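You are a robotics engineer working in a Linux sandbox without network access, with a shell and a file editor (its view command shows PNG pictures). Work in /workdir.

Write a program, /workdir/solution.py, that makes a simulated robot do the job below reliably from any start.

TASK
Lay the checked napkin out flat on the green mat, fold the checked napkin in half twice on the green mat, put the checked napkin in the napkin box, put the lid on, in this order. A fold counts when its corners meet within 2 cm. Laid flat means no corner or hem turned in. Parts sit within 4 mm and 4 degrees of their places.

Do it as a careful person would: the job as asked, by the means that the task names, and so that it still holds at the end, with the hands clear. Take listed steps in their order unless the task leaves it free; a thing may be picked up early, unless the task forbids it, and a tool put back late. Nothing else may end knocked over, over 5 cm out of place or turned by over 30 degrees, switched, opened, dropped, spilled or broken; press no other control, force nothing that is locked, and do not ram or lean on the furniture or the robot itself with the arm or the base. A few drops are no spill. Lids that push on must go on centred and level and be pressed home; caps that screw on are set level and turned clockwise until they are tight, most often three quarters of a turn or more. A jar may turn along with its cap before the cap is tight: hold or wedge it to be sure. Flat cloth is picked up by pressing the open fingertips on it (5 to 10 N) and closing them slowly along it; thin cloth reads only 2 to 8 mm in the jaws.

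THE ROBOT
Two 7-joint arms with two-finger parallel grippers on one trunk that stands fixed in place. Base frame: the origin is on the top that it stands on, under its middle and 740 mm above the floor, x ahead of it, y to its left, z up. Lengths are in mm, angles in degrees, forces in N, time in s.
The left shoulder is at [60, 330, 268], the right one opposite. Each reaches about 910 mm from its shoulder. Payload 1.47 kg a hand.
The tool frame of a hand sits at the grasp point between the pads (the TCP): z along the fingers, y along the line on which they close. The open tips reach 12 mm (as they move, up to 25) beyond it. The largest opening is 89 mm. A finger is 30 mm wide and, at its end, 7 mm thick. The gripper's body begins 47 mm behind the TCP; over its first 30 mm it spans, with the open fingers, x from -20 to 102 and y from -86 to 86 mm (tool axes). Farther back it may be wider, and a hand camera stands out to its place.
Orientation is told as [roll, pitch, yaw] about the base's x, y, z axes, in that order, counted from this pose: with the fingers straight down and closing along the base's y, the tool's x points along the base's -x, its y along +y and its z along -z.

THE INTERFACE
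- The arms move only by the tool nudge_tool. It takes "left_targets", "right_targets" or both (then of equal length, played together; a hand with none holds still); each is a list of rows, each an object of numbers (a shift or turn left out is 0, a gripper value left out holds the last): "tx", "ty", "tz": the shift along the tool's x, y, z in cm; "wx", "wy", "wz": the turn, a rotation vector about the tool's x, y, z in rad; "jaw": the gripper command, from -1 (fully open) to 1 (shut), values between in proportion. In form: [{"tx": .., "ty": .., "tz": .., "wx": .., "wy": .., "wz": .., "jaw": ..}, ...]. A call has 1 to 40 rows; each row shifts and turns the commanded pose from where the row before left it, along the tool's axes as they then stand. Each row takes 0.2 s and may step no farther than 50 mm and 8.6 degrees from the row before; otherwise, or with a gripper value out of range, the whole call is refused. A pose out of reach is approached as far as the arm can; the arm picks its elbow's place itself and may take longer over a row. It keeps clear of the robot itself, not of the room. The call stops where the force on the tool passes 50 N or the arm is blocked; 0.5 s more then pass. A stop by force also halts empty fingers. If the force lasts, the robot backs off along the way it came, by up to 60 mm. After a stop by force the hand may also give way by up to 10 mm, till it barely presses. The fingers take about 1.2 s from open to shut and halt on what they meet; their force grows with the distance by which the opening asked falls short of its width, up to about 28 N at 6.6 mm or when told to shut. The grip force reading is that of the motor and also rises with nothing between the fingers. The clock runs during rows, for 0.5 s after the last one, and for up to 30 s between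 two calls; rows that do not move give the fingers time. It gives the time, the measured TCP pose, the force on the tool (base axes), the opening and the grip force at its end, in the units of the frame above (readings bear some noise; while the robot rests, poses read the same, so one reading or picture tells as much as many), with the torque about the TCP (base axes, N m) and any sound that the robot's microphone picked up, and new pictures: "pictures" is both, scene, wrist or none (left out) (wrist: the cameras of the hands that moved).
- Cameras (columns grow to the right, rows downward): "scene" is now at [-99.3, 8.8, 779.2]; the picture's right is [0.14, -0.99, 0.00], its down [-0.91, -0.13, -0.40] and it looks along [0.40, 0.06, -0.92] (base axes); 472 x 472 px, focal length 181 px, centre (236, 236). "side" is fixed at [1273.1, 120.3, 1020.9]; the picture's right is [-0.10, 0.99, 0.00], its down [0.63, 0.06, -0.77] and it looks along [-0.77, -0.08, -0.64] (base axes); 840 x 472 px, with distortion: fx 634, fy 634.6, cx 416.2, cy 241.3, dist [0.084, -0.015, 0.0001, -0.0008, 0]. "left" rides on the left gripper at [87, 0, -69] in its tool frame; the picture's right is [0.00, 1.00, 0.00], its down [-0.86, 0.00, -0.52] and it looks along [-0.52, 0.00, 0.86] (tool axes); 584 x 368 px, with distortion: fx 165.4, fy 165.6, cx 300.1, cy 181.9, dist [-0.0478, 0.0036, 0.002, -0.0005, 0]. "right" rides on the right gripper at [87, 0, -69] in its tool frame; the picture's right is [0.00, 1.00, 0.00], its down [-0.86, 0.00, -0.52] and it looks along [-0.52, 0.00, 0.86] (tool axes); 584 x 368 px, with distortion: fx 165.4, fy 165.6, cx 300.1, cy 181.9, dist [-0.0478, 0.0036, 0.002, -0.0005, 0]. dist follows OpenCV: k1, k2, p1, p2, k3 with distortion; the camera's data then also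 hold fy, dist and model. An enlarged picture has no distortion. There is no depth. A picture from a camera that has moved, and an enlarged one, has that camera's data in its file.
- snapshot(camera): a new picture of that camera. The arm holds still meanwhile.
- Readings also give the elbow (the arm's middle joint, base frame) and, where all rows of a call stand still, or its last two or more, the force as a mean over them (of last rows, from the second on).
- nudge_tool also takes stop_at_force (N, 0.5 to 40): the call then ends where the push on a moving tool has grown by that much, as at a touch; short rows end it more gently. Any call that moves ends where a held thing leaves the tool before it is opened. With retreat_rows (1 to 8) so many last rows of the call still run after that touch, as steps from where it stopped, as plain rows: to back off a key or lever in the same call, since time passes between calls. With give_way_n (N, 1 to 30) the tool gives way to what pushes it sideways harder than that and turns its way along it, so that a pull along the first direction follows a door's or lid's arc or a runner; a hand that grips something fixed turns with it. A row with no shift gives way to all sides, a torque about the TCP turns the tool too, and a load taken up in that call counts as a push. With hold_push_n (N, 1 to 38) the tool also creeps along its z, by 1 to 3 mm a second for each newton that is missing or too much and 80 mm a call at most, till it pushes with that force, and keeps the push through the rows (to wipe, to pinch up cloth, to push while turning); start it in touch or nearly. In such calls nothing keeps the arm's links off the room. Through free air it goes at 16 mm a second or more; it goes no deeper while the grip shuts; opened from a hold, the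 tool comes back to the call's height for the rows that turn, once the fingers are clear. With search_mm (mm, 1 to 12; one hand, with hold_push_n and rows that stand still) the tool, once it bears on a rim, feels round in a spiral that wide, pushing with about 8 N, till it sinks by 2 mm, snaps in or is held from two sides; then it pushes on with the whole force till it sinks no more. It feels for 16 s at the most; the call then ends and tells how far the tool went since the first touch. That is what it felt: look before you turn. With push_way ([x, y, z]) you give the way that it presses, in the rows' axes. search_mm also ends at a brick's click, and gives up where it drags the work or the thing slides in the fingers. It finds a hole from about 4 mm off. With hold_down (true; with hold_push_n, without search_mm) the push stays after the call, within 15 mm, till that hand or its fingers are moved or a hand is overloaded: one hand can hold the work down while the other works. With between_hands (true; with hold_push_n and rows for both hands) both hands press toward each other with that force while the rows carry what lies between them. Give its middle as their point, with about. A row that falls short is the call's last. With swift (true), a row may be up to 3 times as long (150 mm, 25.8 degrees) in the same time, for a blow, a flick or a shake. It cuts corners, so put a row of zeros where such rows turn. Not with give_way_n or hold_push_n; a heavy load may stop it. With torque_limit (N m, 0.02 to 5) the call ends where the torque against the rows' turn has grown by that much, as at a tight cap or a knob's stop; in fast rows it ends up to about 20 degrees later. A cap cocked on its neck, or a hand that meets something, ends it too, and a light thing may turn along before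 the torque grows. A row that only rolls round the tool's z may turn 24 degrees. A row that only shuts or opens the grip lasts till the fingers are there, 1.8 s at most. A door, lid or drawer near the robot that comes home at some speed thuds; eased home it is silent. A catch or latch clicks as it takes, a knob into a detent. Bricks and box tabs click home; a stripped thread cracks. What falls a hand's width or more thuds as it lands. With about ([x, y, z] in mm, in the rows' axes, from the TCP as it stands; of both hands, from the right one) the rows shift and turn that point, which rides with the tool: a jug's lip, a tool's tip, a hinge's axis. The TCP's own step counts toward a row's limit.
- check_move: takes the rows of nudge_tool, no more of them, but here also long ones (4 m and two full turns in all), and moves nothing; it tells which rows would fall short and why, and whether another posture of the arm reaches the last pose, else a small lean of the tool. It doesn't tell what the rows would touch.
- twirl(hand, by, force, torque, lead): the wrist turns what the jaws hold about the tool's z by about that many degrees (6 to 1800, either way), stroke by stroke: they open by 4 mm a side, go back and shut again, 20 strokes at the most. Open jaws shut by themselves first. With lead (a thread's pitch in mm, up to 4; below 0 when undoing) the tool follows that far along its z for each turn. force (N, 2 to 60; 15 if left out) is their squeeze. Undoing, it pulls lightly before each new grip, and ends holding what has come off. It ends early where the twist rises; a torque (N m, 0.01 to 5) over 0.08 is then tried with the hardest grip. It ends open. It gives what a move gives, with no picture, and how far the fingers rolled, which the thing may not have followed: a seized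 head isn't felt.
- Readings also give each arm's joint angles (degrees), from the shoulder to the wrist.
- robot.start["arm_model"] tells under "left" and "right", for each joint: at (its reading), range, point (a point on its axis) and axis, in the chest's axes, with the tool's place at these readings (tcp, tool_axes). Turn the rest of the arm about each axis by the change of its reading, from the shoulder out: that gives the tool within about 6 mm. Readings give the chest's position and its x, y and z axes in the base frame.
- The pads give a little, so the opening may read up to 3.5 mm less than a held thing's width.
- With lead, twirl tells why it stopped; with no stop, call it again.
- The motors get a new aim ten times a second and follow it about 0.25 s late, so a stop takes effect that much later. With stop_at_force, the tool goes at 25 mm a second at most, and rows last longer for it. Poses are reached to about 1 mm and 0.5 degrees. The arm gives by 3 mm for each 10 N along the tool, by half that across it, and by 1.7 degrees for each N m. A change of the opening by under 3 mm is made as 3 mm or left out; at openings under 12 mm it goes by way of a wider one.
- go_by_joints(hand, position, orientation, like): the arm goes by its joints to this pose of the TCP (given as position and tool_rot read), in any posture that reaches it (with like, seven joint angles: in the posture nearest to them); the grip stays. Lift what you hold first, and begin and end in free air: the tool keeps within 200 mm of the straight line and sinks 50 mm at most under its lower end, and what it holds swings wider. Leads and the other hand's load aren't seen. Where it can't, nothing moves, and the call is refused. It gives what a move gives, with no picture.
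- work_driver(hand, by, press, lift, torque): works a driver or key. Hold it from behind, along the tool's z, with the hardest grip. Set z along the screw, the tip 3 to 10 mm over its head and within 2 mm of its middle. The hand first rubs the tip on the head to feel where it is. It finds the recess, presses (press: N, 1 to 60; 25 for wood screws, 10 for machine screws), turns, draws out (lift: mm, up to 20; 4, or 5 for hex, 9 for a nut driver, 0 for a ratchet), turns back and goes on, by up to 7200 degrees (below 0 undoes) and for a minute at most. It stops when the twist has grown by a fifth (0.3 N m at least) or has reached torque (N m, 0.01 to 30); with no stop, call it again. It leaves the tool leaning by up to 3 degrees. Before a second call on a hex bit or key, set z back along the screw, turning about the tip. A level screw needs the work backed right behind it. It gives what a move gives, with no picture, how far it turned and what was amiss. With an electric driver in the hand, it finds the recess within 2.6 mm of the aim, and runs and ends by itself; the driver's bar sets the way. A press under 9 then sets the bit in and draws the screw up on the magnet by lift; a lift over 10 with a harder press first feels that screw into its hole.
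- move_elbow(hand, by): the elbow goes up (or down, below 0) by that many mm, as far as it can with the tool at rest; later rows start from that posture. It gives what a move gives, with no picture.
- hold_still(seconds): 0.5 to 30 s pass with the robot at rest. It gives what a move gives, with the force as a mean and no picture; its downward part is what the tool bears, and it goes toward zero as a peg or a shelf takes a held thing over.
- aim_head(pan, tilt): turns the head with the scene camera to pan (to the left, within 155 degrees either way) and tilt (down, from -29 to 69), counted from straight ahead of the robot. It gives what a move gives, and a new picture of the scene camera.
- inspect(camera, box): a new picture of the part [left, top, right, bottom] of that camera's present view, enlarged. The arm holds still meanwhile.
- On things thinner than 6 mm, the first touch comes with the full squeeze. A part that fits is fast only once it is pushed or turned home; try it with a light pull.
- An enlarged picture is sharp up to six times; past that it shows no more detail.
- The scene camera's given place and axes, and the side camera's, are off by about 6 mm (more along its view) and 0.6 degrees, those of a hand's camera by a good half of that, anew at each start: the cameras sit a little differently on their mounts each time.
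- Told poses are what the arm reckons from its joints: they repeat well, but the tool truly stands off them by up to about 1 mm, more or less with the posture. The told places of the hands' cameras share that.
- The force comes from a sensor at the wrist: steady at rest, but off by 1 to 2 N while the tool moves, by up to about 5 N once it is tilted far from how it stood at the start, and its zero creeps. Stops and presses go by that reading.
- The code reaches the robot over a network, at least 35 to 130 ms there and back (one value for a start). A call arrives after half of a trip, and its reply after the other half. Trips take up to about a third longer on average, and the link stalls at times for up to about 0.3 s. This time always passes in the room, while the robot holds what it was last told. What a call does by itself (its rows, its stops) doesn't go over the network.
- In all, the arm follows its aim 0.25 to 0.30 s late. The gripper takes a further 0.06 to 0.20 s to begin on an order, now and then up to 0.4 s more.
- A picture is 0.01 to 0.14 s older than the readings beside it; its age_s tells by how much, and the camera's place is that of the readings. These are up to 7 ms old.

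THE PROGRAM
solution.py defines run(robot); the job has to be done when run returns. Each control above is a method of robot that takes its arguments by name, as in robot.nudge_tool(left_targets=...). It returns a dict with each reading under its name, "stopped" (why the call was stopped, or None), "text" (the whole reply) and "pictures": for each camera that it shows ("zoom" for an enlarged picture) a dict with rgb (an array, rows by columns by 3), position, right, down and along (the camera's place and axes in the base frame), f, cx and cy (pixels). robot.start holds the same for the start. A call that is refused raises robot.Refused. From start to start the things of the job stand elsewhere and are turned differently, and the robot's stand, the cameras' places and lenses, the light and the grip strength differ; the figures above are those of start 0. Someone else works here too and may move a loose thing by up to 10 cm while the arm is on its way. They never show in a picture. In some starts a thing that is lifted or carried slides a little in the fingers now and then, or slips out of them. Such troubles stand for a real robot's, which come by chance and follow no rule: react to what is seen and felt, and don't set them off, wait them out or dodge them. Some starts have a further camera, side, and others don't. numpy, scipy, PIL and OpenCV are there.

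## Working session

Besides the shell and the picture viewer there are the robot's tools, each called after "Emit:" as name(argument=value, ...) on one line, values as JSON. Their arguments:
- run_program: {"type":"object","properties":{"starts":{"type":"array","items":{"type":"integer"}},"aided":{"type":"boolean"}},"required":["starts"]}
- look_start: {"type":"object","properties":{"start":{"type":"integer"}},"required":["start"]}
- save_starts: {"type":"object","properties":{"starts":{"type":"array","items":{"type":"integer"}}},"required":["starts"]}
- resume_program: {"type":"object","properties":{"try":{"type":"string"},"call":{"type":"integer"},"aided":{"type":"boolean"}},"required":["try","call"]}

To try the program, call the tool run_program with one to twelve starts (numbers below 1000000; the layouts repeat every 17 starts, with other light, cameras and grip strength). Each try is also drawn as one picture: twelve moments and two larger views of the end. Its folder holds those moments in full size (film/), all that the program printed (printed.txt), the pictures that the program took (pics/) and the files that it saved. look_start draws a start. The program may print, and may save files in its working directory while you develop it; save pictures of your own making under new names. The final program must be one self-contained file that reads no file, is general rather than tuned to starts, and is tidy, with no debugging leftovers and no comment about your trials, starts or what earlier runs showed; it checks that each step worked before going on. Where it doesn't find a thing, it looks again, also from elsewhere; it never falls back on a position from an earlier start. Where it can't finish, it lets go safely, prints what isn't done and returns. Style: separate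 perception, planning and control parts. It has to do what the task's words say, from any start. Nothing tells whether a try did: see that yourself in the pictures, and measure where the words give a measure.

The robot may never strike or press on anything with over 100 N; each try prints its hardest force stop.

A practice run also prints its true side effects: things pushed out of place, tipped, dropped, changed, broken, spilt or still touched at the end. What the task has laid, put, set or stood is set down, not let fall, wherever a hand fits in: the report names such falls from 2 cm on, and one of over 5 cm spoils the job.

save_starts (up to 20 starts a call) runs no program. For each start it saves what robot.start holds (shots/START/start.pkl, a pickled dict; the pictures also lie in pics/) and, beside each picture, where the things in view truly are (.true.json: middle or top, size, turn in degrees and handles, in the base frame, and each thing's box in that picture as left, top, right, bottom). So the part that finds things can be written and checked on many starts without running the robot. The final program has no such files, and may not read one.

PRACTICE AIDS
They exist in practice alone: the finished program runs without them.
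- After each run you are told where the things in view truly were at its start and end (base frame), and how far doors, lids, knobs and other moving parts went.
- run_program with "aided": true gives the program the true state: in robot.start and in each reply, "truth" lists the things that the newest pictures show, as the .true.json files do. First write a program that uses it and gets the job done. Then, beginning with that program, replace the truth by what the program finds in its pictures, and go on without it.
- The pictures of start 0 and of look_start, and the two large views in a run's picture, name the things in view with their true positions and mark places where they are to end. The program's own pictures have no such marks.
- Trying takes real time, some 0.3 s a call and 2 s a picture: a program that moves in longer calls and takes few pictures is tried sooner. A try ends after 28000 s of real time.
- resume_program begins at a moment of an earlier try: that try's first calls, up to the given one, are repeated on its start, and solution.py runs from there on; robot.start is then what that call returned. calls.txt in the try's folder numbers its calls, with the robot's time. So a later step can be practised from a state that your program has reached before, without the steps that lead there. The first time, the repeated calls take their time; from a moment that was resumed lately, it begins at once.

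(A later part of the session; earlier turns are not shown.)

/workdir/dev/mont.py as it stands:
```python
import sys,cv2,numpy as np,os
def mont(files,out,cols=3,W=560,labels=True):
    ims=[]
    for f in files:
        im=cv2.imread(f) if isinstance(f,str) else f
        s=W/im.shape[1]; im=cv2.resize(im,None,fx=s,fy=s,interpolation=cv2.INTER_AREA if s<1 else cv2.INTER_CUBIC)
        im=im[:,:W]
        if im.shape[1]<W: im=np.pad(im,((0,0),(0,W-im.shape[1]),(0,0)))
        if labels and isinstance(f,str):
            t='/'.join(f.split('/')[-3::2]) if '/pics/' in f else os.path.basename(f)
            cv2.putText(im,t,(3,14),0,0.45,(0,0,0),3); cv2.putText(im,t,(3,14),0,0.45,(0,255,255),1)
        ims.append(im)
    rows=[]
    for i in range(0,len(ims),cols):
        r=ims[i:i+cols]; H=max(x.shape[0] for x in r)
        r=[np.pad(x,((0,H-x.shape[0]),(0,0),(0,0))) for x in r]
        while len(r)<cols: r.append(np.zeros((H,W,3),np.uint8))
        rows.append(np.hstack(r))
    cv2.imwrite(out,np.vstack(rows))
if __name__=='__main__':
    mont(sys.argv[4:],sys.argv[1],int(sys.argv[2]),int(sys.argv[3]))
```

View /workdir/v/m.png

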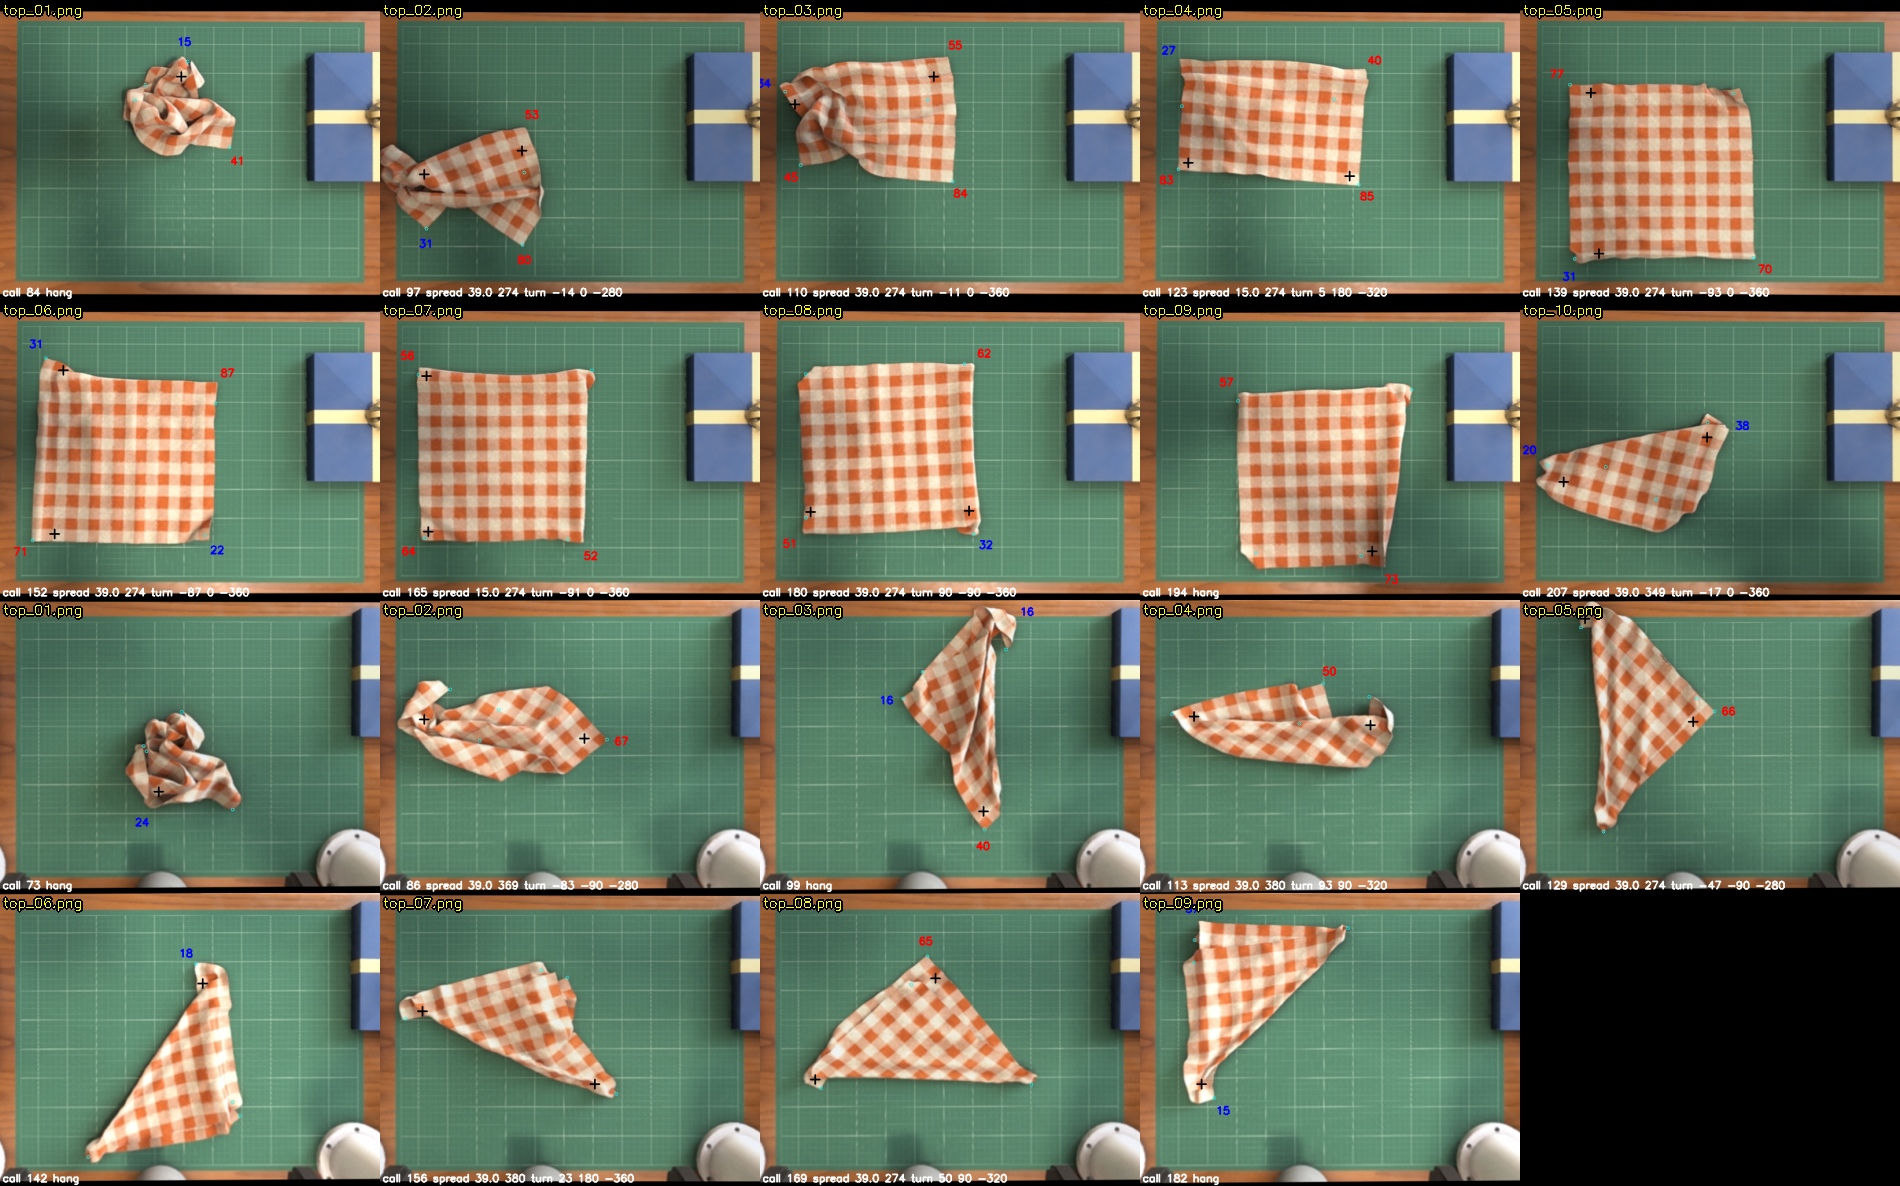

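```bash
cd /workdir; for s in 14 9 3 7; do echo "== $s"; sed -n '/NOTE fold1/,/STAGE packed/p' runs/022_start$s/log.txt | grep -E "NOTE|TRUE napkin" | cut -c1-170; done; ls runs/022_start14/*.png
```

```text
== 14
  NOTE fold1 -89.6 [ 0. -1.] [390.   7.] Grasp(places={'left': array([255.8,  65.7]), 'right': array([ 254. , -212.2])}, yaws={'left': -270.3838541512702, 'right': -90.38
  TRUE napkin [[544, -161, 133], [240, -163, 132], [246, 40, 9], [553, 29, 1]] open 0.64 top 145.0 d [304, 237, 307, 232, 380, 390]
  TRUE napkin [[544, -161, 132], [240, -163, 132], [246, 39, 9], [553, 29, 1]] open 0.64 top 145.0 d [304, 237, 307, 231, 379, 390]
  NOTE lower left [552.5  27.5] planned [545.9   7. ]
  NOTE lower right [239.8  49. ] planned [234.1   7. ]
  TRUE napkin [[548, 17, 3], [247, 37, 4], [246, 48, 5], [553, 41, 6]] open 0.48 top 17.0 d [302, 11, 307, 25, 304, 306]
  TRUE napkin [[548, 17, 3], [246, 36, 4], [246, 48, 5], [553, 41, 6]] open 0.47 top 16.0 d [303, 12, 307, 25, 304, 307]
  TRUE napkin [[548, 38, 3], [247, 45, 1], [246, 49, 1], [552, 43, 2]] open 0.48 top 14.0 d [301, 4, 306, 6, 302, 305]
  TRUE napkin [[549, 37, 2], [247, 45, 2], [246, 49, 1], [553, 43, 1]] open 0.49 top 14.0 d [302, 4, 307, 7, 303, 306]
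  NOTE FOLD1 [321.5 161.2 316.2 155.1] (4.657074594431847, 6.114268363654367)
  NOTE STAGE folded once call 142
  NOTE fold2 0.3 [-1.  0.] [467. -70.] Grasp(places={'right': array([527. , -97.7]), 'left': array([527.7,  29.5])}, yaws={'right': -270.3354895578019, 'left': -90.335489
  TRUE napkin [[298, -6, 141], [485, 26, 7], [496, 18, 1], [298, 0, 132]] open 0.32 top 153.0 d [232, 15, 238, 11, 244, 226]
  NOTE lower right [ 524.4 -100.5] planned [ 467.  -150.6]
  TRUE napkin [[298, -6, 141], [485, 26, 7], [496, 18, 1], [298, 1, 132]] open 0.32 top 153.0 d [232, 15, 238, 11, 244, 226]
  NOTE lower left [497.8  24.6] planned [467.   10.6]
  TRUE napkin [[483, 23, 11], [492, 29, 1], [504, 20, 2], [482, 30, 2]] open 0.25 top 23.0 d [15, 15, 24, 11, 23, 10]
  TRUE napkin [[501, 31, 14], [493, 29, 0], [505, 20, 2], [483, 32, 1]] open 0.26 top 21.0 d [16, 15, 25, 22, 17, 10]
  TRUE napkin [[502, 31, 14], [493, 29, 1], [505, 20, 1], [484, 32, 1]] open 0.26 top 20.0 d [16, 15, 24, 22, 17, 9]
  NOTE FOLD2 [170.3 171.6 163.4 162.3] (13.565567368154682, 11.168739261462349)
  NOTE STAGE folded twice call 165
  NOTE locate box True Block(centre=array([446.8, 314.5]), yaw=np.float64(90.28171132042144), side=np.float64(200.42830238454627), top=40.0, foot=0.0)
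  NOTE pack -4.5 [-1. -0.] [544.8 315. ] Grasp(places={'left': array([377.1, -56.9])}, yaws={'left': -265.22318669522053}, inward=array([1. , 0.1]))
  TRUE napkin [[581, 393, 56], [558, 377, 48], [561, 369, 45], [572, 389, 59]] open 0.07 top 208.0 d [29, 9, 27, 10, 33, 21]
  TRUE napkin [[569, 390, 56], [550, 374, 49], [553, 366, 45], [561, 385, 58]] open 0.06 top 208.0 d [26, 9, 24, 10, 31, 18]
  TRUE napkin [[537, 393, 16], [541, 382, 5], [541, 385, 5], [534, 394, 5]] open 0.26 top 20.0 d [16, 3, 11, 11, 14, 14]
  NOTE locate box True Block(centre=array([446.5, 314.7]), yaw=np.float64(90.27131349175924), side=np.float64(200.31659002759415), top=40.0, foot=0.0)
  NOTE STAGE packed call 187
== 9
  NOTE fold1 89.8 [0. 1.] [360. -77.] Grasp(places={'left': array([229.1, 138.5]), 'right': array([ 229.9, -137.1])}, yaws={'left': -269.83727324240976, 'right': -269.837
  TRUE napkin [[519, 92, 132], [496, -91, 1], [202, -102, 1], [211, 94, 133]] open 0.63 top 145.0 d [226, 294, 236, 308, 394, 365]
  TRUE napkin [[518, 92, 132], [496, -91, 1], [202, -102, 1], [212, 94, 133]] open 0.63 top 145.0 d [226, 294, 237, 306, 393, 364]
  NOTE lower left [ 199.2 -107.6] planned [205.2 -77. ]
  TRUE napkin [[518, 92, 132], [496, -91, 1], [202, -102, 1], [212, 93, 133]] open 0.63 top 145.0 d [226, 294, 236, 306, 393, 363]
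  NOTE lower right [ 507.4 -102.3] planned [514.8 -77. ]
  TRUE napkin [[512, -91, 3], [497, -92, 1], [200, -115, 1], [206, -95, 3]] open 0.48 top 17.0 d [15, 298, 21, 306, 313, 291]
  TRUE napkin [[511, -105, 1], [497, -92, 0], [200, -115, 1], [206, -100, 2]] open 0.48 top 16.0 d [19, 298, 16, 305, 311, 291]
  TRUE napkin [[512, -105, 1], [497, -92, 1], [200, -115, 1], [207, -104, 2]] open 0.48 top 16.0 d [20, 298, 13, 305, 312, 290]
  NOTE FOLD1 [161.3 315.3 150.3 325.2] (4.142510229064703, 4.11808859331706)
  NOTE STAGE folded once call 151
  NOTE fold2 1.3 [-1.  0.] [437.  -0.] Grasp(places={'right': array([485.6, -89.7]), 'left': array([488.4,  31.3])}, yaws={'right': -271.3298695094537, 'left': -91.329869
  TRUE napkin [[268, -83, 136], [268, -69, 132], [457, -82, 8], [444, -86, 4]] open 0.31 top 148.0 d [15, 226, 14, 220, 228, 218]
  TRUE napkin [[268, -83, 136], [268, -69, 132], [457, -83, 8], [443, -86, 4]] open 0.31 top 148.0 d [15, 226, 15, 219, 228, 217]
  NOTE lower right [464.5 -83.9] planned [437.  -77.5]
  TRUE napkin [[268, -83, 136], [268, -69, 132], [457, -82, 9], [443, -86, 5]] open 0.31 top 148.0 d [15, 226, 15, 219, 228, 217]
  TRUE napkin [[268, -83, 136], [268, -69, 132], [457, -82, 8], [443, -86, 4]] open 0.31 top 147.0 d [15, 226, 15, 219, 228, 217]
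  NOTE lower left [451.6  70.3] planned [437.   77.5]
  TRUE napkin [[451, -90, 7], [449, -76, 2], [480, -81, 4], [463, -87, 1]] open 0.26 top 25.0 d [15, 31, 18, 14, 31, 18]
  TRUE napkin [[451, -89, 6], [449, -76, 2], [480, -81, 4], [463, -87, 1]] open 0.26 top 25.0 d [14, 31, 18, 13, 30, 18]
  TRUE napkin [[467, -87, 1], [451, -76, 2], [481, -80, 2], [464, -87, 0]] open 0.26 top 24.0 d [19, 30, 18, 3, 16, 17]
  TRUE napkin [[466, -88, 2], [449, -76, 5], [481, -79, 5], [464, -86, 3]] open 0.26 top 23.0 d [21, 32, 18, 3, 18, 18]
  NOTE FOLD2 [164.2 171.4 162.8 158.1] (5.596749589822708, 6.835870354256154)
  NOTE STAGE folded twice call 173
  NOTE locate box True Block(centre=array([338.3, 385.8]), yaw=np.float64(90.00543585217378), side=np.float64(199.44159222413606), top=40.0, foot=0.0)
  NOTE pack -3.7 [-1. -0.] [436.3 385.8] Grasp(places={'left': array([333.7, -20.7])}, yaws={'left': -266.3202993907704}, inward=array([1. , 0.1]))
  TRUE napkin [[484, 311, 57], [418, 361, 28], [408, 334, 5], [434, 334, 49]] open 0.11 top 208.0 d [88, 37, 51, 56, 95, 38]
  TRUE napkin [[488, 312, 57], [418, 361, 28], [408, 333, 5], [434, 334, 49]] open 0.11 top 208.0 d [90, 38, 51, 59, 98, 38]
  TRUE napkin [[427, 317, 25], [418, 362, 10], [415, 326, 9], [401, 346, 5]] open 0.21 top 75.0 d [48, 36, 25, 44, 22, 24]
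  NOTE locate box True Block(centre=array([338.3, 385.8]), yaw=np.float64(89.97934789848598), side=np.float64(199.74565650888024), top=40.0, foot=0.0)
  NOTE STAGE packed call 195
== 3
  NOTE fold1 89.0 [ 0. -1.] [330.  77.] Grasp(places={'right': array([ 494.9, -140.5]), 'left': array([489.8, 145.4])}, yaws={'right': -268.9938131780867, 'left': -268.99
  TRUE napkin [[484, -93, 133], [174, -93, 134], [176, 93, 18], [476, 98, 2]] open 0.64 top 145.0 d [310, 219, 300, 232, 378, 381]
  TRUE napkin [[483, -93, 133], [174, -93, 134], [176, 93, 18], [476, 98, 2]] open 0.64 top 145.0 d [309, 219, 300, 232, 377, 381]
  NOTE lower right [467.7 102.1] planned [490.  77.]
  NOTE lower left [179.7 113.9] planned [170.  77.]
  TRUE napkin [[477, 89, 4], [167, 102, 3], [171, 118, 11], [475, 103, 1]] open 0.48 top 15.0 d [310, 18, 305, 14, 307, 308]
  TRUE napkin [[478, 96, 1], [169, 111, 2], [171, 122, 8], [475, 103, 1]] open 0.49 top 14.0 d [309, 13, 305, 8, 308, 306]
  TRUE napkin [[478, 98, 2], [169, 112, 3], [171, 121, 9], [475, 103, 1]] open 0.49 top 16.0 d [309, 11, 305, 6, 308, 306]
  NOTE FOLD1 [325.7 157.  315.8 158.4] (4.9780545741047435, 5.91244933187058)
  NOTE STAGE folded once call 136
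  NOTE fold2 1.6 [-1.  0.] [437.  -0.] Grasp(places={'right': array([452.9, -30.3]), 'left': array([456.2,  90.7])}, yaws={'right': -271.5830508625652, 'left': -91.583050
  TRUE napkin [[267, 64, 129], [486, 72, 17], [529, -16, 7], [331, -113, 13]] open 0.39 top 141.0 d [246, 98, 221, 221, 300, 241]
  TRUE napkin [[267, 64, 129], [486, 72, 17], [529, -16, 7], [330, -113, 13]] open 0.39 top 141.0 d [246, 98, 221, 221, 300, 242]
  NOTE lower right [557.4 -27.9] planned [437.  -77.5]
  NOTE lower left [499.8  67.5] planned [437.   77.5]
  TRUE napkin [[482, 68, 1], [510, 66, 4], [571, -5, 10], [470, -141, 1]] open 0.26 top 42.0 d [28, 94, 170, 209, 115, 211]
  TRUE napkin [[482, 68, 1], [510, 66, 4], [570, -5, 10], [470, -140, 1]] open 0.26 top 42.0 d [28, 93, 168, 208, 115, 210]
  TRUE napkin [[482, 70, 1], [510, 64, 5], [574, -5, 4], [470, -141, 1]] open 0.27 top 41.0 d [29, 94, 171, 211, 119, 209]
  TRUE napkin [[491, 69, 4], [509, 64, 9], [572, -5, 6], [470, -142, 1]] open 0.27 top 40.0 d [19, 93, 171, 212, 110, 210]
  NOTE FOLD2 [236.8 156.6 164.5 134.7] (25.767223967481026, 39.96579131499667)
  NOTE STAGE folded twice call 158
  NOTE locate box True Block(centre=array([339.1, 385.2]), yaw=np.float64(0.19971416083320648), side=np.float64(201.87361039160032), top=40.0, foot=0.0)
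  NOTE pack -13.6 [-1. -0.] [437.1 385.5] Grasp(places={'left': array([427.9, -40.1])}, yaws={'left': -256.23743108191707}, inward=array([1. , 0.2]))
  TRUE napkin [[464, 423, 66], [458, 425, 32], [465, 293, 1], [539, 348, 1]] open 0.15 top 210.0 d [35, 136, 92, 124, 145, 116]
  TRUE napkin [[463, 423, 66], [458, 424, 32], [465, 293, 1], [539, 348, 1]] open 0.15 top 209.0 d [34, 135, 92, 125, 145, 115]
  TRUE napkin [[405, 459, 15], [434, 432, 5], [475, 281, 33], [468, 350, 1]] open 0.29 top 57.0 d [41, 159, 76, 127, 192, 89]
  TRUE napkin [[406, 458, 15], [434, 432, 5], [475, 281, 33], [468, 350, 1]] open 0.29 top 57.0 d [39, 159, 76, 125, 191, 89]
  NOTE locate box True Block(centre=array([338.8, 385.1]), yaw=np.float64(0.14269864044132774), side=np.float64(201.90889757052472), top=40.0, foot=0.0)
  NOTE STAGE packed call 180
== 7
  NOTE fold1 -89.8 [0. 1.] [390. -32.] Grasp(places={'right': array([ 518.7, -145.3]), 'left': array([519.8, 136.9])}, yaws={'right': -90.23972347943857, 'left': -90.2397
  TRUE napkin [[249, -57, 1], [243, 140, 132], [546, 139, 134], [550, -55, 1]] open 0.64 top 145.0 d [237, 303, 235, 301, 380, 387]
  TRUE napkin [[249, -57, 1], [243, 139, 133], [546, 139, 134], [550, -55, 1]] open 0.64 top 145.0 d [236, 303, 235, 301, 380, 386]
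  NOTE lower right [239.7 -64.6] planned [231.9 -32. ]
  NOTE lower left [548.1 -53.9] planned [548.1 -32. ]
  TRUE napkin [[250, -67, 1], [247, -51, 5], [550, -40, 3], [552, -60, 1]] open 0.48 top 17.0 d [17, 303, 20, 302, 301, 305]
  TRUE napkin [[250, -68, 1], [248, -54, 5], [550, -43, 2], [552, -61, 1]] open 0.48 top 15.0 d [15, 302, 18, 302, 301, 304]
  TRUE napkin [[250, -67, 1], [249, -55, 6], [550, -43, 3], [552, -60, 1]] open 0.48 top 17.0 d [13, 301, 17, 302, 301, 303]
  NOTE FOLD1 [155.4 314.3 157.6 324.8] (3.5463281458170117, 5.5363218990129965)
  NOTE STAGE folded once call 206
  NOTE fold2 -2.9 [1. 0.] [313.   0.] Grasp(places={'left': array([259.2,  70.3]), 'right': array([265.3, -50.6])}, yaws={'left': -87.10505413917201, 'right': -267.105054
  TRUE napkin [[456, -32, 45], [484, -77, 143], [279, -24, 12], [250, 123, 2]] open 0.37 top 143.0 d [111, 249, 150, 261, 180, 339]
  TRUE napkin [[456, -32, 46], [484, -77, 143], [279, -24, 12], [250, 123, 2]] open 0.37 top 143.0 d [111, 249, 150, 262, 180, 339]
  NOTE lower left None planned [313.   77.5]
  NOTE TROUBLE a lower corner is not to be seen
  TRUE napkin [[460, -36, 5], [455, -73, 1], [280, -21, 13], [251, 124, 7]] open 0.41 top 32.0 d [38, 183, 148, 263, 181, 284]
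  NOTE locate box True Block(centre=array([513.6, 383.9]), yaw=np.float64(89.189973572662), side=np.float64(202.1171874873281), top=40.0, foot=0.0)
  NOTE locate lid True Block(centre=array([ 464.2, -385.8]), yaw=np.float64(-0.14980461646479037), side=np.float64(211.4977792119863), top=24.0, foot=0.0)
  TRUE napkin [[441, -11, 6], [435, -50, 1], [277, 39, 13], [255, 150, 9]] open 0.38 top 32.0 d [40, 182, 113, 246, 172, 269]
  NOTE locate lid True Block(centre=array([320.5, -61.2]), yaw=np.float64(-0.3479384377950354), side=np.float64(212.8542768330694), top=24.0, foot=0.0)
  NOTE STAGE box home call 236
  NOTE locate box True Block(centre=array([513.6, 383.8]), yaw=np.float64(89.20318159399822), side=np.float64(201.96092674675108), top=40.0, foot=0.0)
  NOTE locate lid True Block(centre=array([322.3, -60.5]), yaw=np.float64(-0.6759278795129675), side=np.float64(212.22820281704912), top=24.0, foot=0.0)
  NOTE in hand Block(centre=array([322. , -60.9]), yaw=np.float64(-0.6999999999999447), side=np.float64(212.22820281704912), top=np.float64(24.200000000000003), foot=np.f
  TRUE napkin [[441, -11, 5], [435, -50, 1], [276, 37, 13], [255, 150, 9]] open 0.38 top 32.0 d [40, 182, 115, 246, 172, 269]
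  NOTE in hand Block(centre=array([513.8, 383.2]), yaw=np.float64(-0.6999999999999447), side=np.float64(212.22820281704912), top=np.float64(70.6), foot=np.float64(46.5999
  NOTE skirt 21.1
  NOTE skirt 20.7
  NOTE skirt 20.2
  TRUE napkin box [513.0, 386.0, 20.0] 0.0 tilt 0 [0.0, 40.0]
runs/022_start14/film.png
runs/022_start14/peek_0114_laid_l.png
runs/022_start14/peek_0115_laid_r.png
runs/022_start14/peek_0134_landed_l.png
runs/022_start14/peek_0135_landed_r.png
runs/022_start14/peek_0137_open_l.png
runs/022_start14/peek_0138_open_r.png
runs/022_start14/peek_0157_landed_l.png
runs/022_start14/peek_0158_landed_r.png
runs/022_start14/peek_0160_open_l.png
runs/022_start14/peek_0161_open_r.png
runs/022_start14/peek_0178_hanging_l.png
runs/022_start14/peek_0179_hanging_r.png
runs/022_start14/peek_0182_open_l.png
runs/022_start14/peek_0183_open_r.png
runs/022_start14/top_01.png
runs/022_start14/top_02.png
runs/022_start14/top_03.png
runs/022_start14/top_04.png
runs/022_start14/top_05.png
runs/022_start14/top_06.png
runs/022_start14/top_07.png
runs/022_start14/top_08.png
runs/022_start14/top_09.png
runs/022_start14/top_10.png
runs/022_start14/top_11.png
```

```bash
cd /workdir; python3 dev/mont.py v/m.png 4 470 runs/022_start14/peek_013[4-8]* runs/022_start14/peek_015* runs/022_start14/peek_016* $(ls runs/022_start9/peek_*landed* runs/022_start9/peek_*open* | sort | head -8)
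```

```text
(no output)
```

View /workdir/v/m.png

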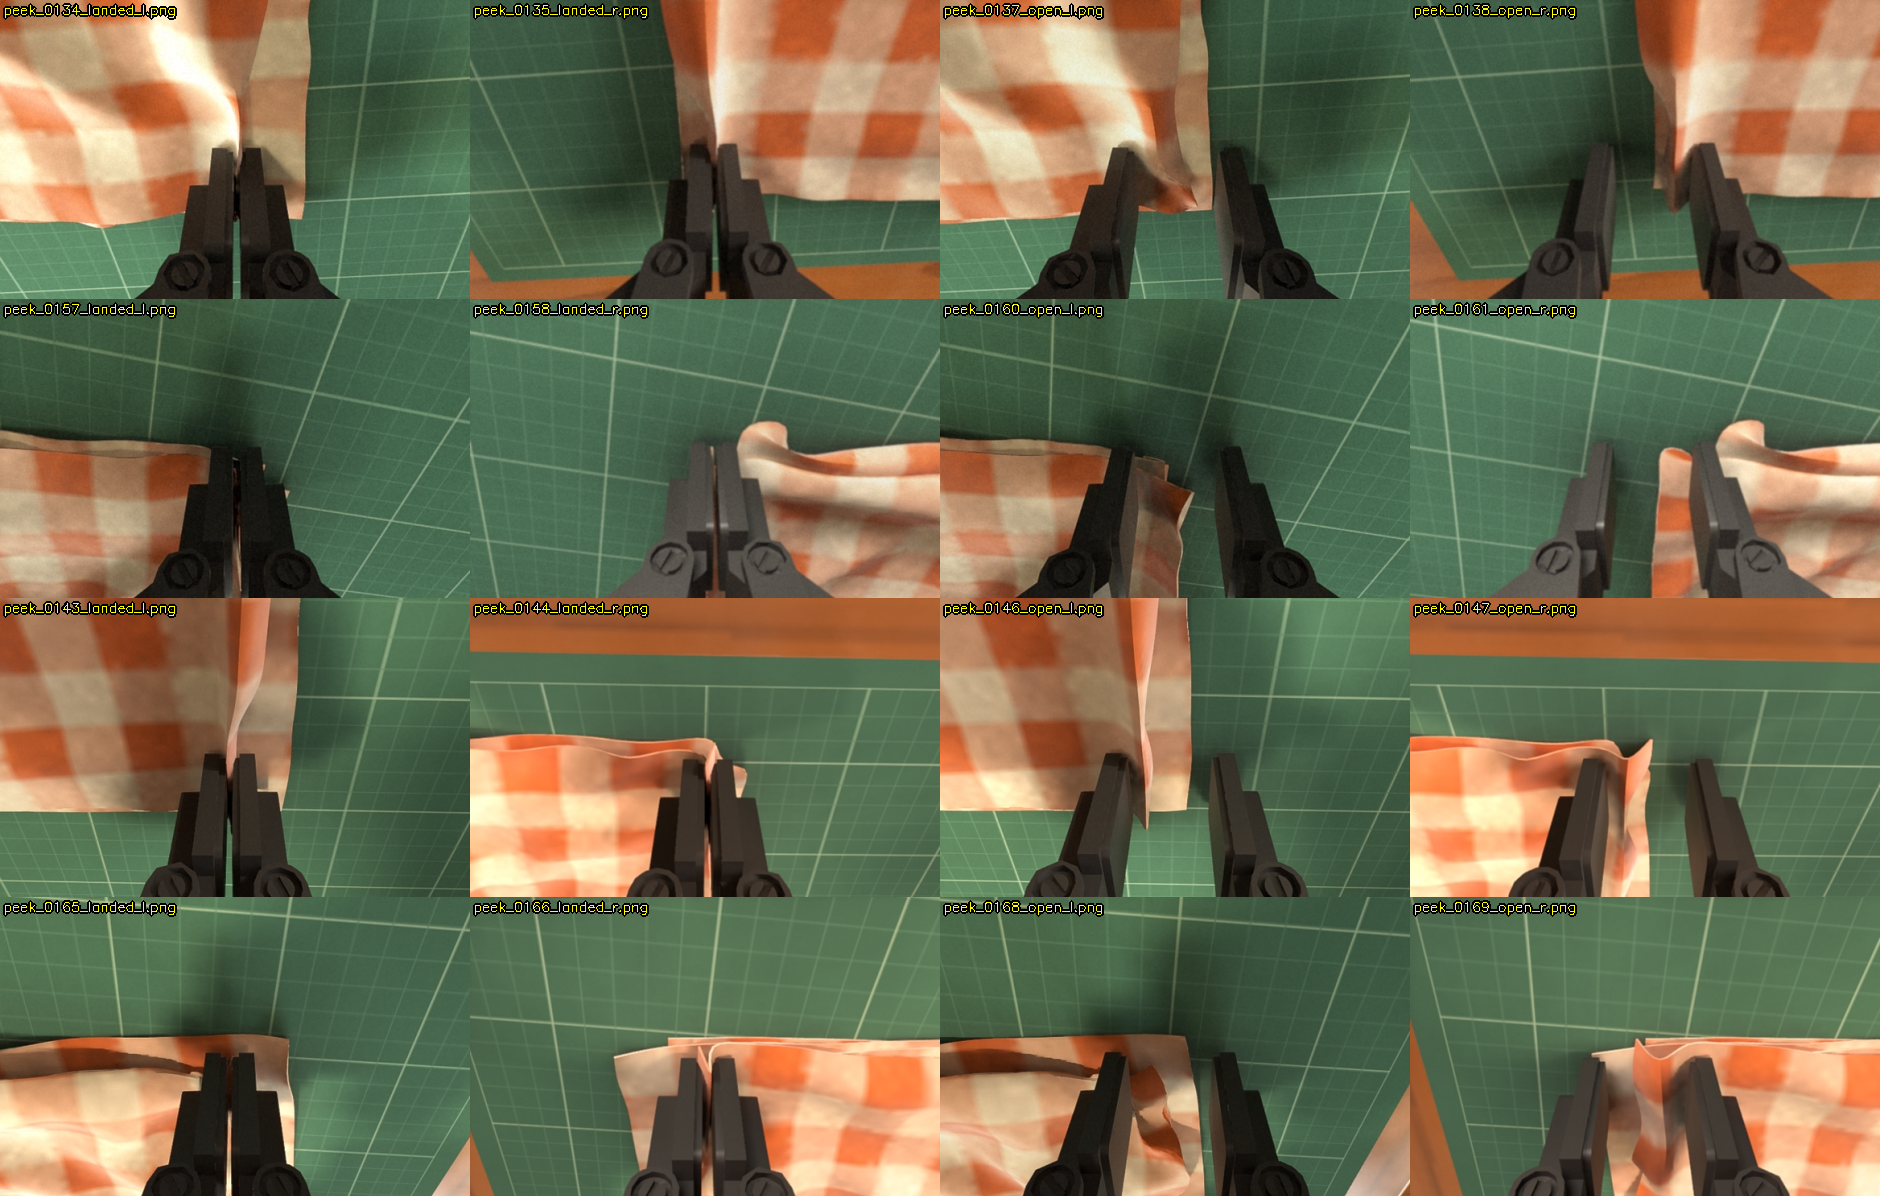

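```bash
cd /workdir; for s in 14 9 3 7; do echo "== $s"; sed -n '/NOTE fold2/,/NOTE lower/p' runs/022_start$s/log.txt | grep -E "^\[.*nudge" | sed -e 's/ j\[[^]]*\]//g' | cut -c1-250; done;  for s in 14 9 3; do echo "== pack $s"; sed -n '/NOTE pack/,/STAGE packed/p' runs/022_start$s/log.txt | grep -E "^\[.*nudge" | sed -e 's/ j\[[^]]*\]//g' | cut -c1-150 | head -9; done
```

```text
== 14
[143 1005s c222.5] nudge 13  l:[545.6  29.2 110.3] [ -3.7   0.2 -90.4] F[0.2, 0.0, 0.3] o35.3 g0 r:[544.9 -97.7 109.5] [ 3.4 -0.1 89.5] F[0.4, -0.2, -0.1] o34.8 g0
[144 1009s c223.7] nudge 3  l:[545.6  29.8  29. ] [ -3.5  -0.2 -90.4] F[0.5, 0.1, 0.0] o35.3 g0 r:[544.9 -98.6  28.8] [ 3.4 -0.1 89.5] F[0.3, -0.4, 0.1] o34.8 g0
[145 1013s c224.7] nudge 2 {'hold_push_n': 7} l:[546.6  29.7  26.9] [ -3.1  -0.2 -90.2] F[0.2, 1.2, 5.7] o35.5 g1 r:[545.4 -98.6  25.9] [ 3.1 -0.1 89.5] F[0.0, -0.9, 3.3] o34.8 g0
[146 1017s c225.7] nudge 2 {'hold_push_n': 7} l:[547.   29.7  26.7] [ -3.   -0.2 -90.2] F[-0.1, 1.6, 7.6] o36.0 g2 r:[546.4 -98.4  25.3] [ 2.9 -0.1 89.5] F[0.4, -1.3, 6.4] o35.3 g1
[147 1029s c227.7] nudge 7  l:[532.   28.1  27.5] [ -3.1  -0.3 -90.1] F[1.7, -0.7, 8.0] o2.4 g27 r:[530.9 -97.3  26.1] [ 3.  -0.4 89.8] F[0.7, 0.1, 7.0] o1.7 g27
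[148 1033s c228.6] nudge 1  l:[528.7  29.4  35.3] [ -3.6   0.  -90.1] F[0.6, -0.5, -0.1] o2.4 g26 r:[527.6 -98.4  34.9] [ 3.4 -0.1 89.9] F[0.0, 0.5, 0.0] o1.7 g27
[149 1048s c231.4] nudge 11  l:[502.5  -6.  329.1] [  0.    0.  -90.3] F[0.6, 0.2, -0.1] o2.4 g27 r:[ 503.4 -132.   328.4] [ 0.3  0.3 89.8] F[0.3, 0.2, -0.2] o1.7 g27
[150 1053s c232.8] nudge 4  l:[502.6  -5.9 328.7] [ -0.1   0.  -90.3] F[0.5, 0.1, 0.0] o2.4 g27 r:[ 503.7 -131.9  328.6] [ 0.2  0.3 89.7] F[0.1, 0.1, 0.0] o1.7 g27
[151 1073s c237.0] nudge 18  l:[297.1  -7.5 158. ] [  0.    0.  -89.8] F[0.5, 0.0, 0.2] o2.4 g27 r:[ 296.1 -134.9  157.4] [ 0.2  0.2 90.3] F[0.3, 0.1, -0.1] o1.7 g27
== 9
[152 1201s c256.8] nudge 14  l:[506.2  30.4 110.9] [ -3.6   0.  -91.1] F[-0.2, -0.2, 0.3] o35.1 g0 r:[504.  -89.6 109.7] [ 3.4 -0.2 88.7] F[0.0, -0.4, -0.5] o35.1 g0
[153 1204s c258.0] nudge 3  l:[505.3  30.7  28.8] [ -3.6  -0.1 -91.1] F[-0.4, 0.0, 0.6] o35.1 g0 r:[502.5 -89.7  28.6] [ 3.4 -0.2 88.8] F[-0.1, -0.3, -0.4] o35.1 g0
[154 1210s c259.1] nudge 2 {'hold_push_n': 7} l:[506.5  30.9  25.4] [ -3.4  -0.1 -91.1] F[-0.5, 0.1, 4.3] o35.1 g0 r:[503.7 -89.9  25.6] [ 3.1 -0.2 88.7] F[-0.6, -0.7, 4.6] o35.1 g0
[155 1226s c261.1] nudge 7  l:[490.1  30.3  26. ] [ -3.3  -0.2 -91.5] F[-0.6, -0.6, 5.8] o1.6 g28 r:[488.9 -88.7  26.3] [ 3.2 -0.3 88.6] F[0.9, -0.1, 5.8] o3.5 g28
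[156 1233s c262.0] nudge 1  l:[488.7  31.7  37.2] [ -3.4   0.  -91.4] F[-0.2, -0.2, 0.0] o1.6 g28 r:[486.2 -89.5  36.1] [ 3.5 -0.2 88.6] F[0.0, -0.1, -1.1] o3.5 g28
[157 1251s c264.8] nudge 11  l:[473.1  61.1 328. ] [ -0.1   0.  -89.9] F[0.0, -0.1, 0.1] o1.6 g28 r:[472.5 -59.6 328.1] [ 0.2  0.1 89.9] F[0.0, -0.3, -1.1] o3.5 g28
[158 1255s c266.3] nudge 4  l:[473.2  60.7 327.8] [ -0.1  -0.1 -89.9] F[0.1, -0.1, 0.0] o1.6 g28 r:[472.7 -59.8 328.2] [ 0.2  0.1 89.9] F[-0.2, -0.4, -0.8] o3.5 g28
[159 1283s c270.5] nudge 18  l:[266.8  60.9 157.5] [  0.   0. -90.] F[-0.3, -0.6, 0.9] o1.6 g28 r:[266.9 -61.3 157.8] [ 0.1  0.1 89.9] F[0.0, -0.5, -0.8] o3.5 g27
== 3
[137 1017s c210.7] nudge 14  l:[475.1  89.9 110.3] [ -3.7  -0.1 -91.5] F[0.7, 0.3, 0.0] o34.5 g0 r:[470.3 -31.7 109.1] [ 3.6 -0.1 88.3] F[0.2, 0.6, 0.5] o34.8 g0
[138 1020s c211.9] nudge 3  l:[473.5  90.8  29.7] [ -3.4  -0.1 -91.6] F[0.9, 0.2, 0.5] o34.5 g0 r:[471.2 -30.   29.1] [ 3.7  0.  88.6] F[0.2, -0.2, 0.2] o34.8 g0
[139 1025s c212.9] nudge 2 {'hold_push_n': 7} l:[474.   90.1  25.9] [ -3.2  -0.1 -91.6] F[-0.4, 0.4, 5.0] o34.8 g0 r:[471.4 -29.9  25.6] [ 3.4 -0.1 88.6] F[0.0, -0.3, 4.2] o34.8 g0
[140 1040s c215.0] nudge 7  l:[459.6  89.4  28.4] [ -3.2   0.1 -91.6] F[0.2, -0.2, 8.0] o5.2 g20 r:[455.5 -28.1  26.7] [ 3.2 -0.3 88.5] F[2.1, 1.1, 6.2] o7.5 g4
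[141 1047s c216.3] nudge 1  l:[457.9  91.   37.6] [ -3.5   0.1 -91.6] F[0.9, -0.6, 0.4] o2.0 g11 r:[454.1 -29.8  37.3] [ 3.6 -0.1 88.5] F[0.3, 0.1, 0.4] o1.7 g23
[142 1063s c219.1] nudge 11  l:[471.6  60.8 328.9] [ -0.2  -0.2 -90.2] F[0.4, -0.1, -0.1] o2.0 g11 r:[472.8 -60.5 328.4] [ 0.1  0.3 90.1] F[0.4, 0.4, 0.0] o1.7 g23
[143 1067s c220.5] nudge 4  l:[471.7  60.9 328.7] [ -0.2  -0.2 -90.2] F[0.6, -0.1, 0.1] o2.0 g11 r:[472.6 -60.1 328.4] [ 0.1  0.3 90.2] F[0.1, 0.1, 0.2] o1.7 g23
[144 1084s c224.8] nudge 18  l:[267.4  60.1 157.3] [  0.1   0.  -89.9] F[0.4, 0.1, 0.0] o2.0 g11 r:[266.9 -60.6 158.3] [ 0.2 -0.3 90.1] F[0.7, 0.0, 0.1] o1.7 g23
== 7
[207 1587s c370.3] nudge 14  l:[242.6  69.5 110.2] [  3.6  -0.1 -87. ] F[-0.1, 0.1, -0.4] o34.7 g0 r:[247.3 -52.1 110.3] [-3.6  0.1 93.1] F[0.4, 0.8, 0.4] o34.7 g0
[208 1591s c371.6] nudge 3  l:[240.9  69.4  29.5] [  3.3  -0.1 -87.1] F[0.0, 0.5, -0.3] o34.7 g0 r:[247.5 -50.6  28.6] [-3.3  0.1 92.7] F[0.6, 1.0, 0.1] o34.7 g0
[209 1595s c372.6] nudge 2 {'hold_push_n': 7} l:[241.2  69.8  25.7] [  3.3  -0.1 -87.1] F[-0.6, 1.8, 3.1] o34.7 g0 r:[248.1 -50.3  25.3] [-3.2  0.1 92.7] F[-0.7, -0.1, 4.6] o35.3 g1
[210 1598s c373.7] nudge 2 {'hold_push_n': 7} l:[241.5  69.8  25.5] [  3.2  -0.1 -87.1] F[-1.7, 2.7, 7.5] o35.3 g1 r:[248.2 -50.3  25.2] [-3.   0.1 92.7] F[-1.3, -1.1, 7.3] o35.3 g1
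[211 1608s c375.8] nudge 7  l:[258.2  69.   25.8] [  3.7  -0.4 -87.3] F[-1.0, 0.4, 6.6] o2.0 g25 r:[264.7 -48.1  25.6] [-3.5 -0.2 92.8] F[-1.8, 0.8, 9.8] o1.6 g9
[212 1612s c376.6] nudge 1  l:[257.4  69.6  37.5] [  3.6  -0.3 -87.2] F[0.4, -0.5, -0.7] o2.0 g26 r:[263.6 -49.8  36.6] [-3.5 -0.1 92.7] F[0.3, 1.4, 0.0] o1.6 g10
[213 1626s c379.5] nudge 11  l:[278.8  60.1 328.5] [ -0.1   0.3 -90. ] F[0.5, -1.1, -0.7] o2.0 g24 r:[278.9 -60.8 328.3] [-0.2 -0.2 90.2] F[0.5, 2.0, -0.2] o1.6 g10
[214 1631s c380.9] nudge 4  l:[278.8  60.1 328.1] [  0.    0.2 -90. ] F[0.5, -0.8, -0.7] o2.0 g25 r:[278.7 -60.4 328.5] [-0.2 -0.2 90.3] F[0.4, 2.0, -0.2] o1.6 g9
[215 1649s c385.2] nudge 18  l:[483.5  60.3 156.3] [ -0.1   0.2 -90.1] F[0.0, -1.2, -0.2] o2.0 g24 r:[483.1 -60.3 156.6] [ 0.2  0.  90.3] F[0.0, 2.6, -0.1] o1.6 g9
== pack 14
[172 1141s c259.5] nudge 14  l:[359.2 -57.7 108.3] [-5.1 -0.1 94.7] F[0.4, 0.2, 0.3] o35.3 g0 r:[ 300.6 -479.4  260.1] [ -0.2  -0.1 179.9] F[0.1, 0.0,
[173 1144s c260.7] nudge 3  l:[358.7 -58.1  29.1] [-5.  -0.1 94.7] F[0.5, 0.0, 0.3] o35.3 g0
[174 1147s c261.7] nudge 2 {'hold_push_n': 7} l:[359.2 -58.1  27.5] [-4.9  0.  94.5] F[-1.7, 3.2, 7.5] o35.5 g1
[175 1160s c264.3] nudge 7  l:[375.6 -58.   28.2] [-5.1  0.3 94.8] F[-0.8, 0.7, 8.0] o3.1 g27
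[176 1165s c265.1] nudge 1  l:[375.2 -56.2  37.1] [-4.8  0.  94.8] F[0.4, 0.2, -0.1] o2.9 g27
[177 1193s c269.7] nudge 20  l:[574.3 315.3 221. ] [ 0.   0.  90.3] F[0.5, 0.2, -0.1] o2.9 g27
[180 1235s c275.1] nudge 23  l:[397.4 314.2  38.1] [-0.1  0.  90.3] F[0.7, 0.1, 0.5] o3.1 g26
[181 1242s c276.6] nudge 4  l:[383.3 313.5  37.6] [-0.1  0.  90.3] F[0.5, -0.1, 0.1] o28.1 g0
[184 1246s c277.9] nudge 3  l:[382.2 313.6  83.1] [-0.2  0.  90.3] F[0.4, 0.1, 0.1] o28.1 g0
== pack 9
[180 1377s c293.0] nudge 13  l:[314.9 -21.8 110. ] [-4.9  0.  93.8] F[0.3, 0.0, 0.0] o34.8 g0 r:[ 299.6 -480.9  258.8] [ -0.1  -0.1 180. ] F[-0.1, -0.
[181 1380s c294.2] nudge 3  l:[317.4 -22.1  29.2] [-4.9  0.  93.9] F[0.4, -0.1, 0.3] o34.8 g0
[182 1385s c295.3] nudge 2 {'hold_push_n': 7} l:[317.  -22.4  26.2] [-4.8  0.1 93.8] F[-0.7, 1.4, 6.5] o35.1 g0
[183 1398s c297.3] nudge 7  l:[333.9 -21.8  26. ] [-5.2  0.3 93.6] F[-1.6, -0.1, 7.3] o3.2 g12
[184 1405s c298.2] nudge 1  l:[333.3 -20.8  37.1] [-5.1  0.2 93.6] F[0.2, -0.1, -0.2] o1.9 g9
[185 1436s c302.8] nudge 20  l:[466.3 384.8 220.8] [ 0.  -0.1 90.3] F[-0.2, 0.0, 0.0] o1.9 g9
[188 1471s c308.3] nudge 23  l:[288.3 386.5  37.1] [-0.1 -0.2 89.9] F[0.3, 0.1, 0.1] o1.9 g9
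[189 1477s c309.7] nudge 4  l:[274.  386.8  36.9] [-0.1 -0.2 89.9] F[0.3, -0.2, -0.1] o27.5 g0
[192 1481s c311.4] nudge 4  l:[274.  386.3  82.2] [-0.1 -0.3 89.9] F[-0.1, -0.2, 0.1] o27.5 g0
== pack 3
[165 1158s c248.2] nudge 14  l:[410.8 -44.7 109.9] [ -5.    0.1 103.9] F[0.6, -0.2, 0.5] o35.1 g0 r:[ 300.2 -479.9  260.7] [  0.2   0.2 179.9] F[0.1, 
[166 1163s c249.6] nudge 3  l:[410.7 -44.2  29.7] [ -5.    0.1 104. ] F[0.8, 0.2, 1.5] o35.1 g0
[167 1167s c250.6] nudge 2 {'hold_push_n': 7} l:[411.4 -44.6  28. ] [ -5.2   0.2 104. ] F[0.2, 0.4, 4.2] o35.1 g0
[168 1180s c252.6] nudge 7  l:[426.8 -42.6  30.5] [ -5.    0.4 103.6] F[-1.2, 0.3, 8.8] o4.1 g9
[169 1185s c253.4] nudge 1  l:[426.2 -39.7  39.3] [ -4.8   0.2 103.7] F[0.7, -0.2, 0.2] o2.3 g4
[170 1212s c258.0] nudge 20  l:[467.4 384.7 221.5] [ 0.  -0.2 90.2] F[0.8, 0.2, 0.2] o2.3 g4
[173 1245s c263.3] nudge 23  l:[289.8 384.9  37.8] [-0.1 -0.2 90.2] F[1.1, 0.0, 0.6] o2.3 g4
[174 1252s c264.7] nudge 4  l:[275.  384.6  37.3] [-0.1 -0.2 90.1] F[0.8, -0.1, 0.1] o27.5 g0
[177 1260s c266.2] nudge 4  l:[275.2 384.7  82.5] [-0.1 -0.2 90.1] F[0.6, 0.1, 0.2] o27.5 g0
```

```bash
cd /workdir; python3 dev/mont.py v/m.png 4 470 $(for s in 14 9 3 7; do ls runs/022_start$s/top_*.png | tail -n 8 | grep -v xx | python3 -c "
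import sys,cv2
F=[l.strip() for l in sys.stdin]
print(' '.join(f for f in F if cv2.imread(f).shape[1]>400))"; done)
```

```text
(no output)
```

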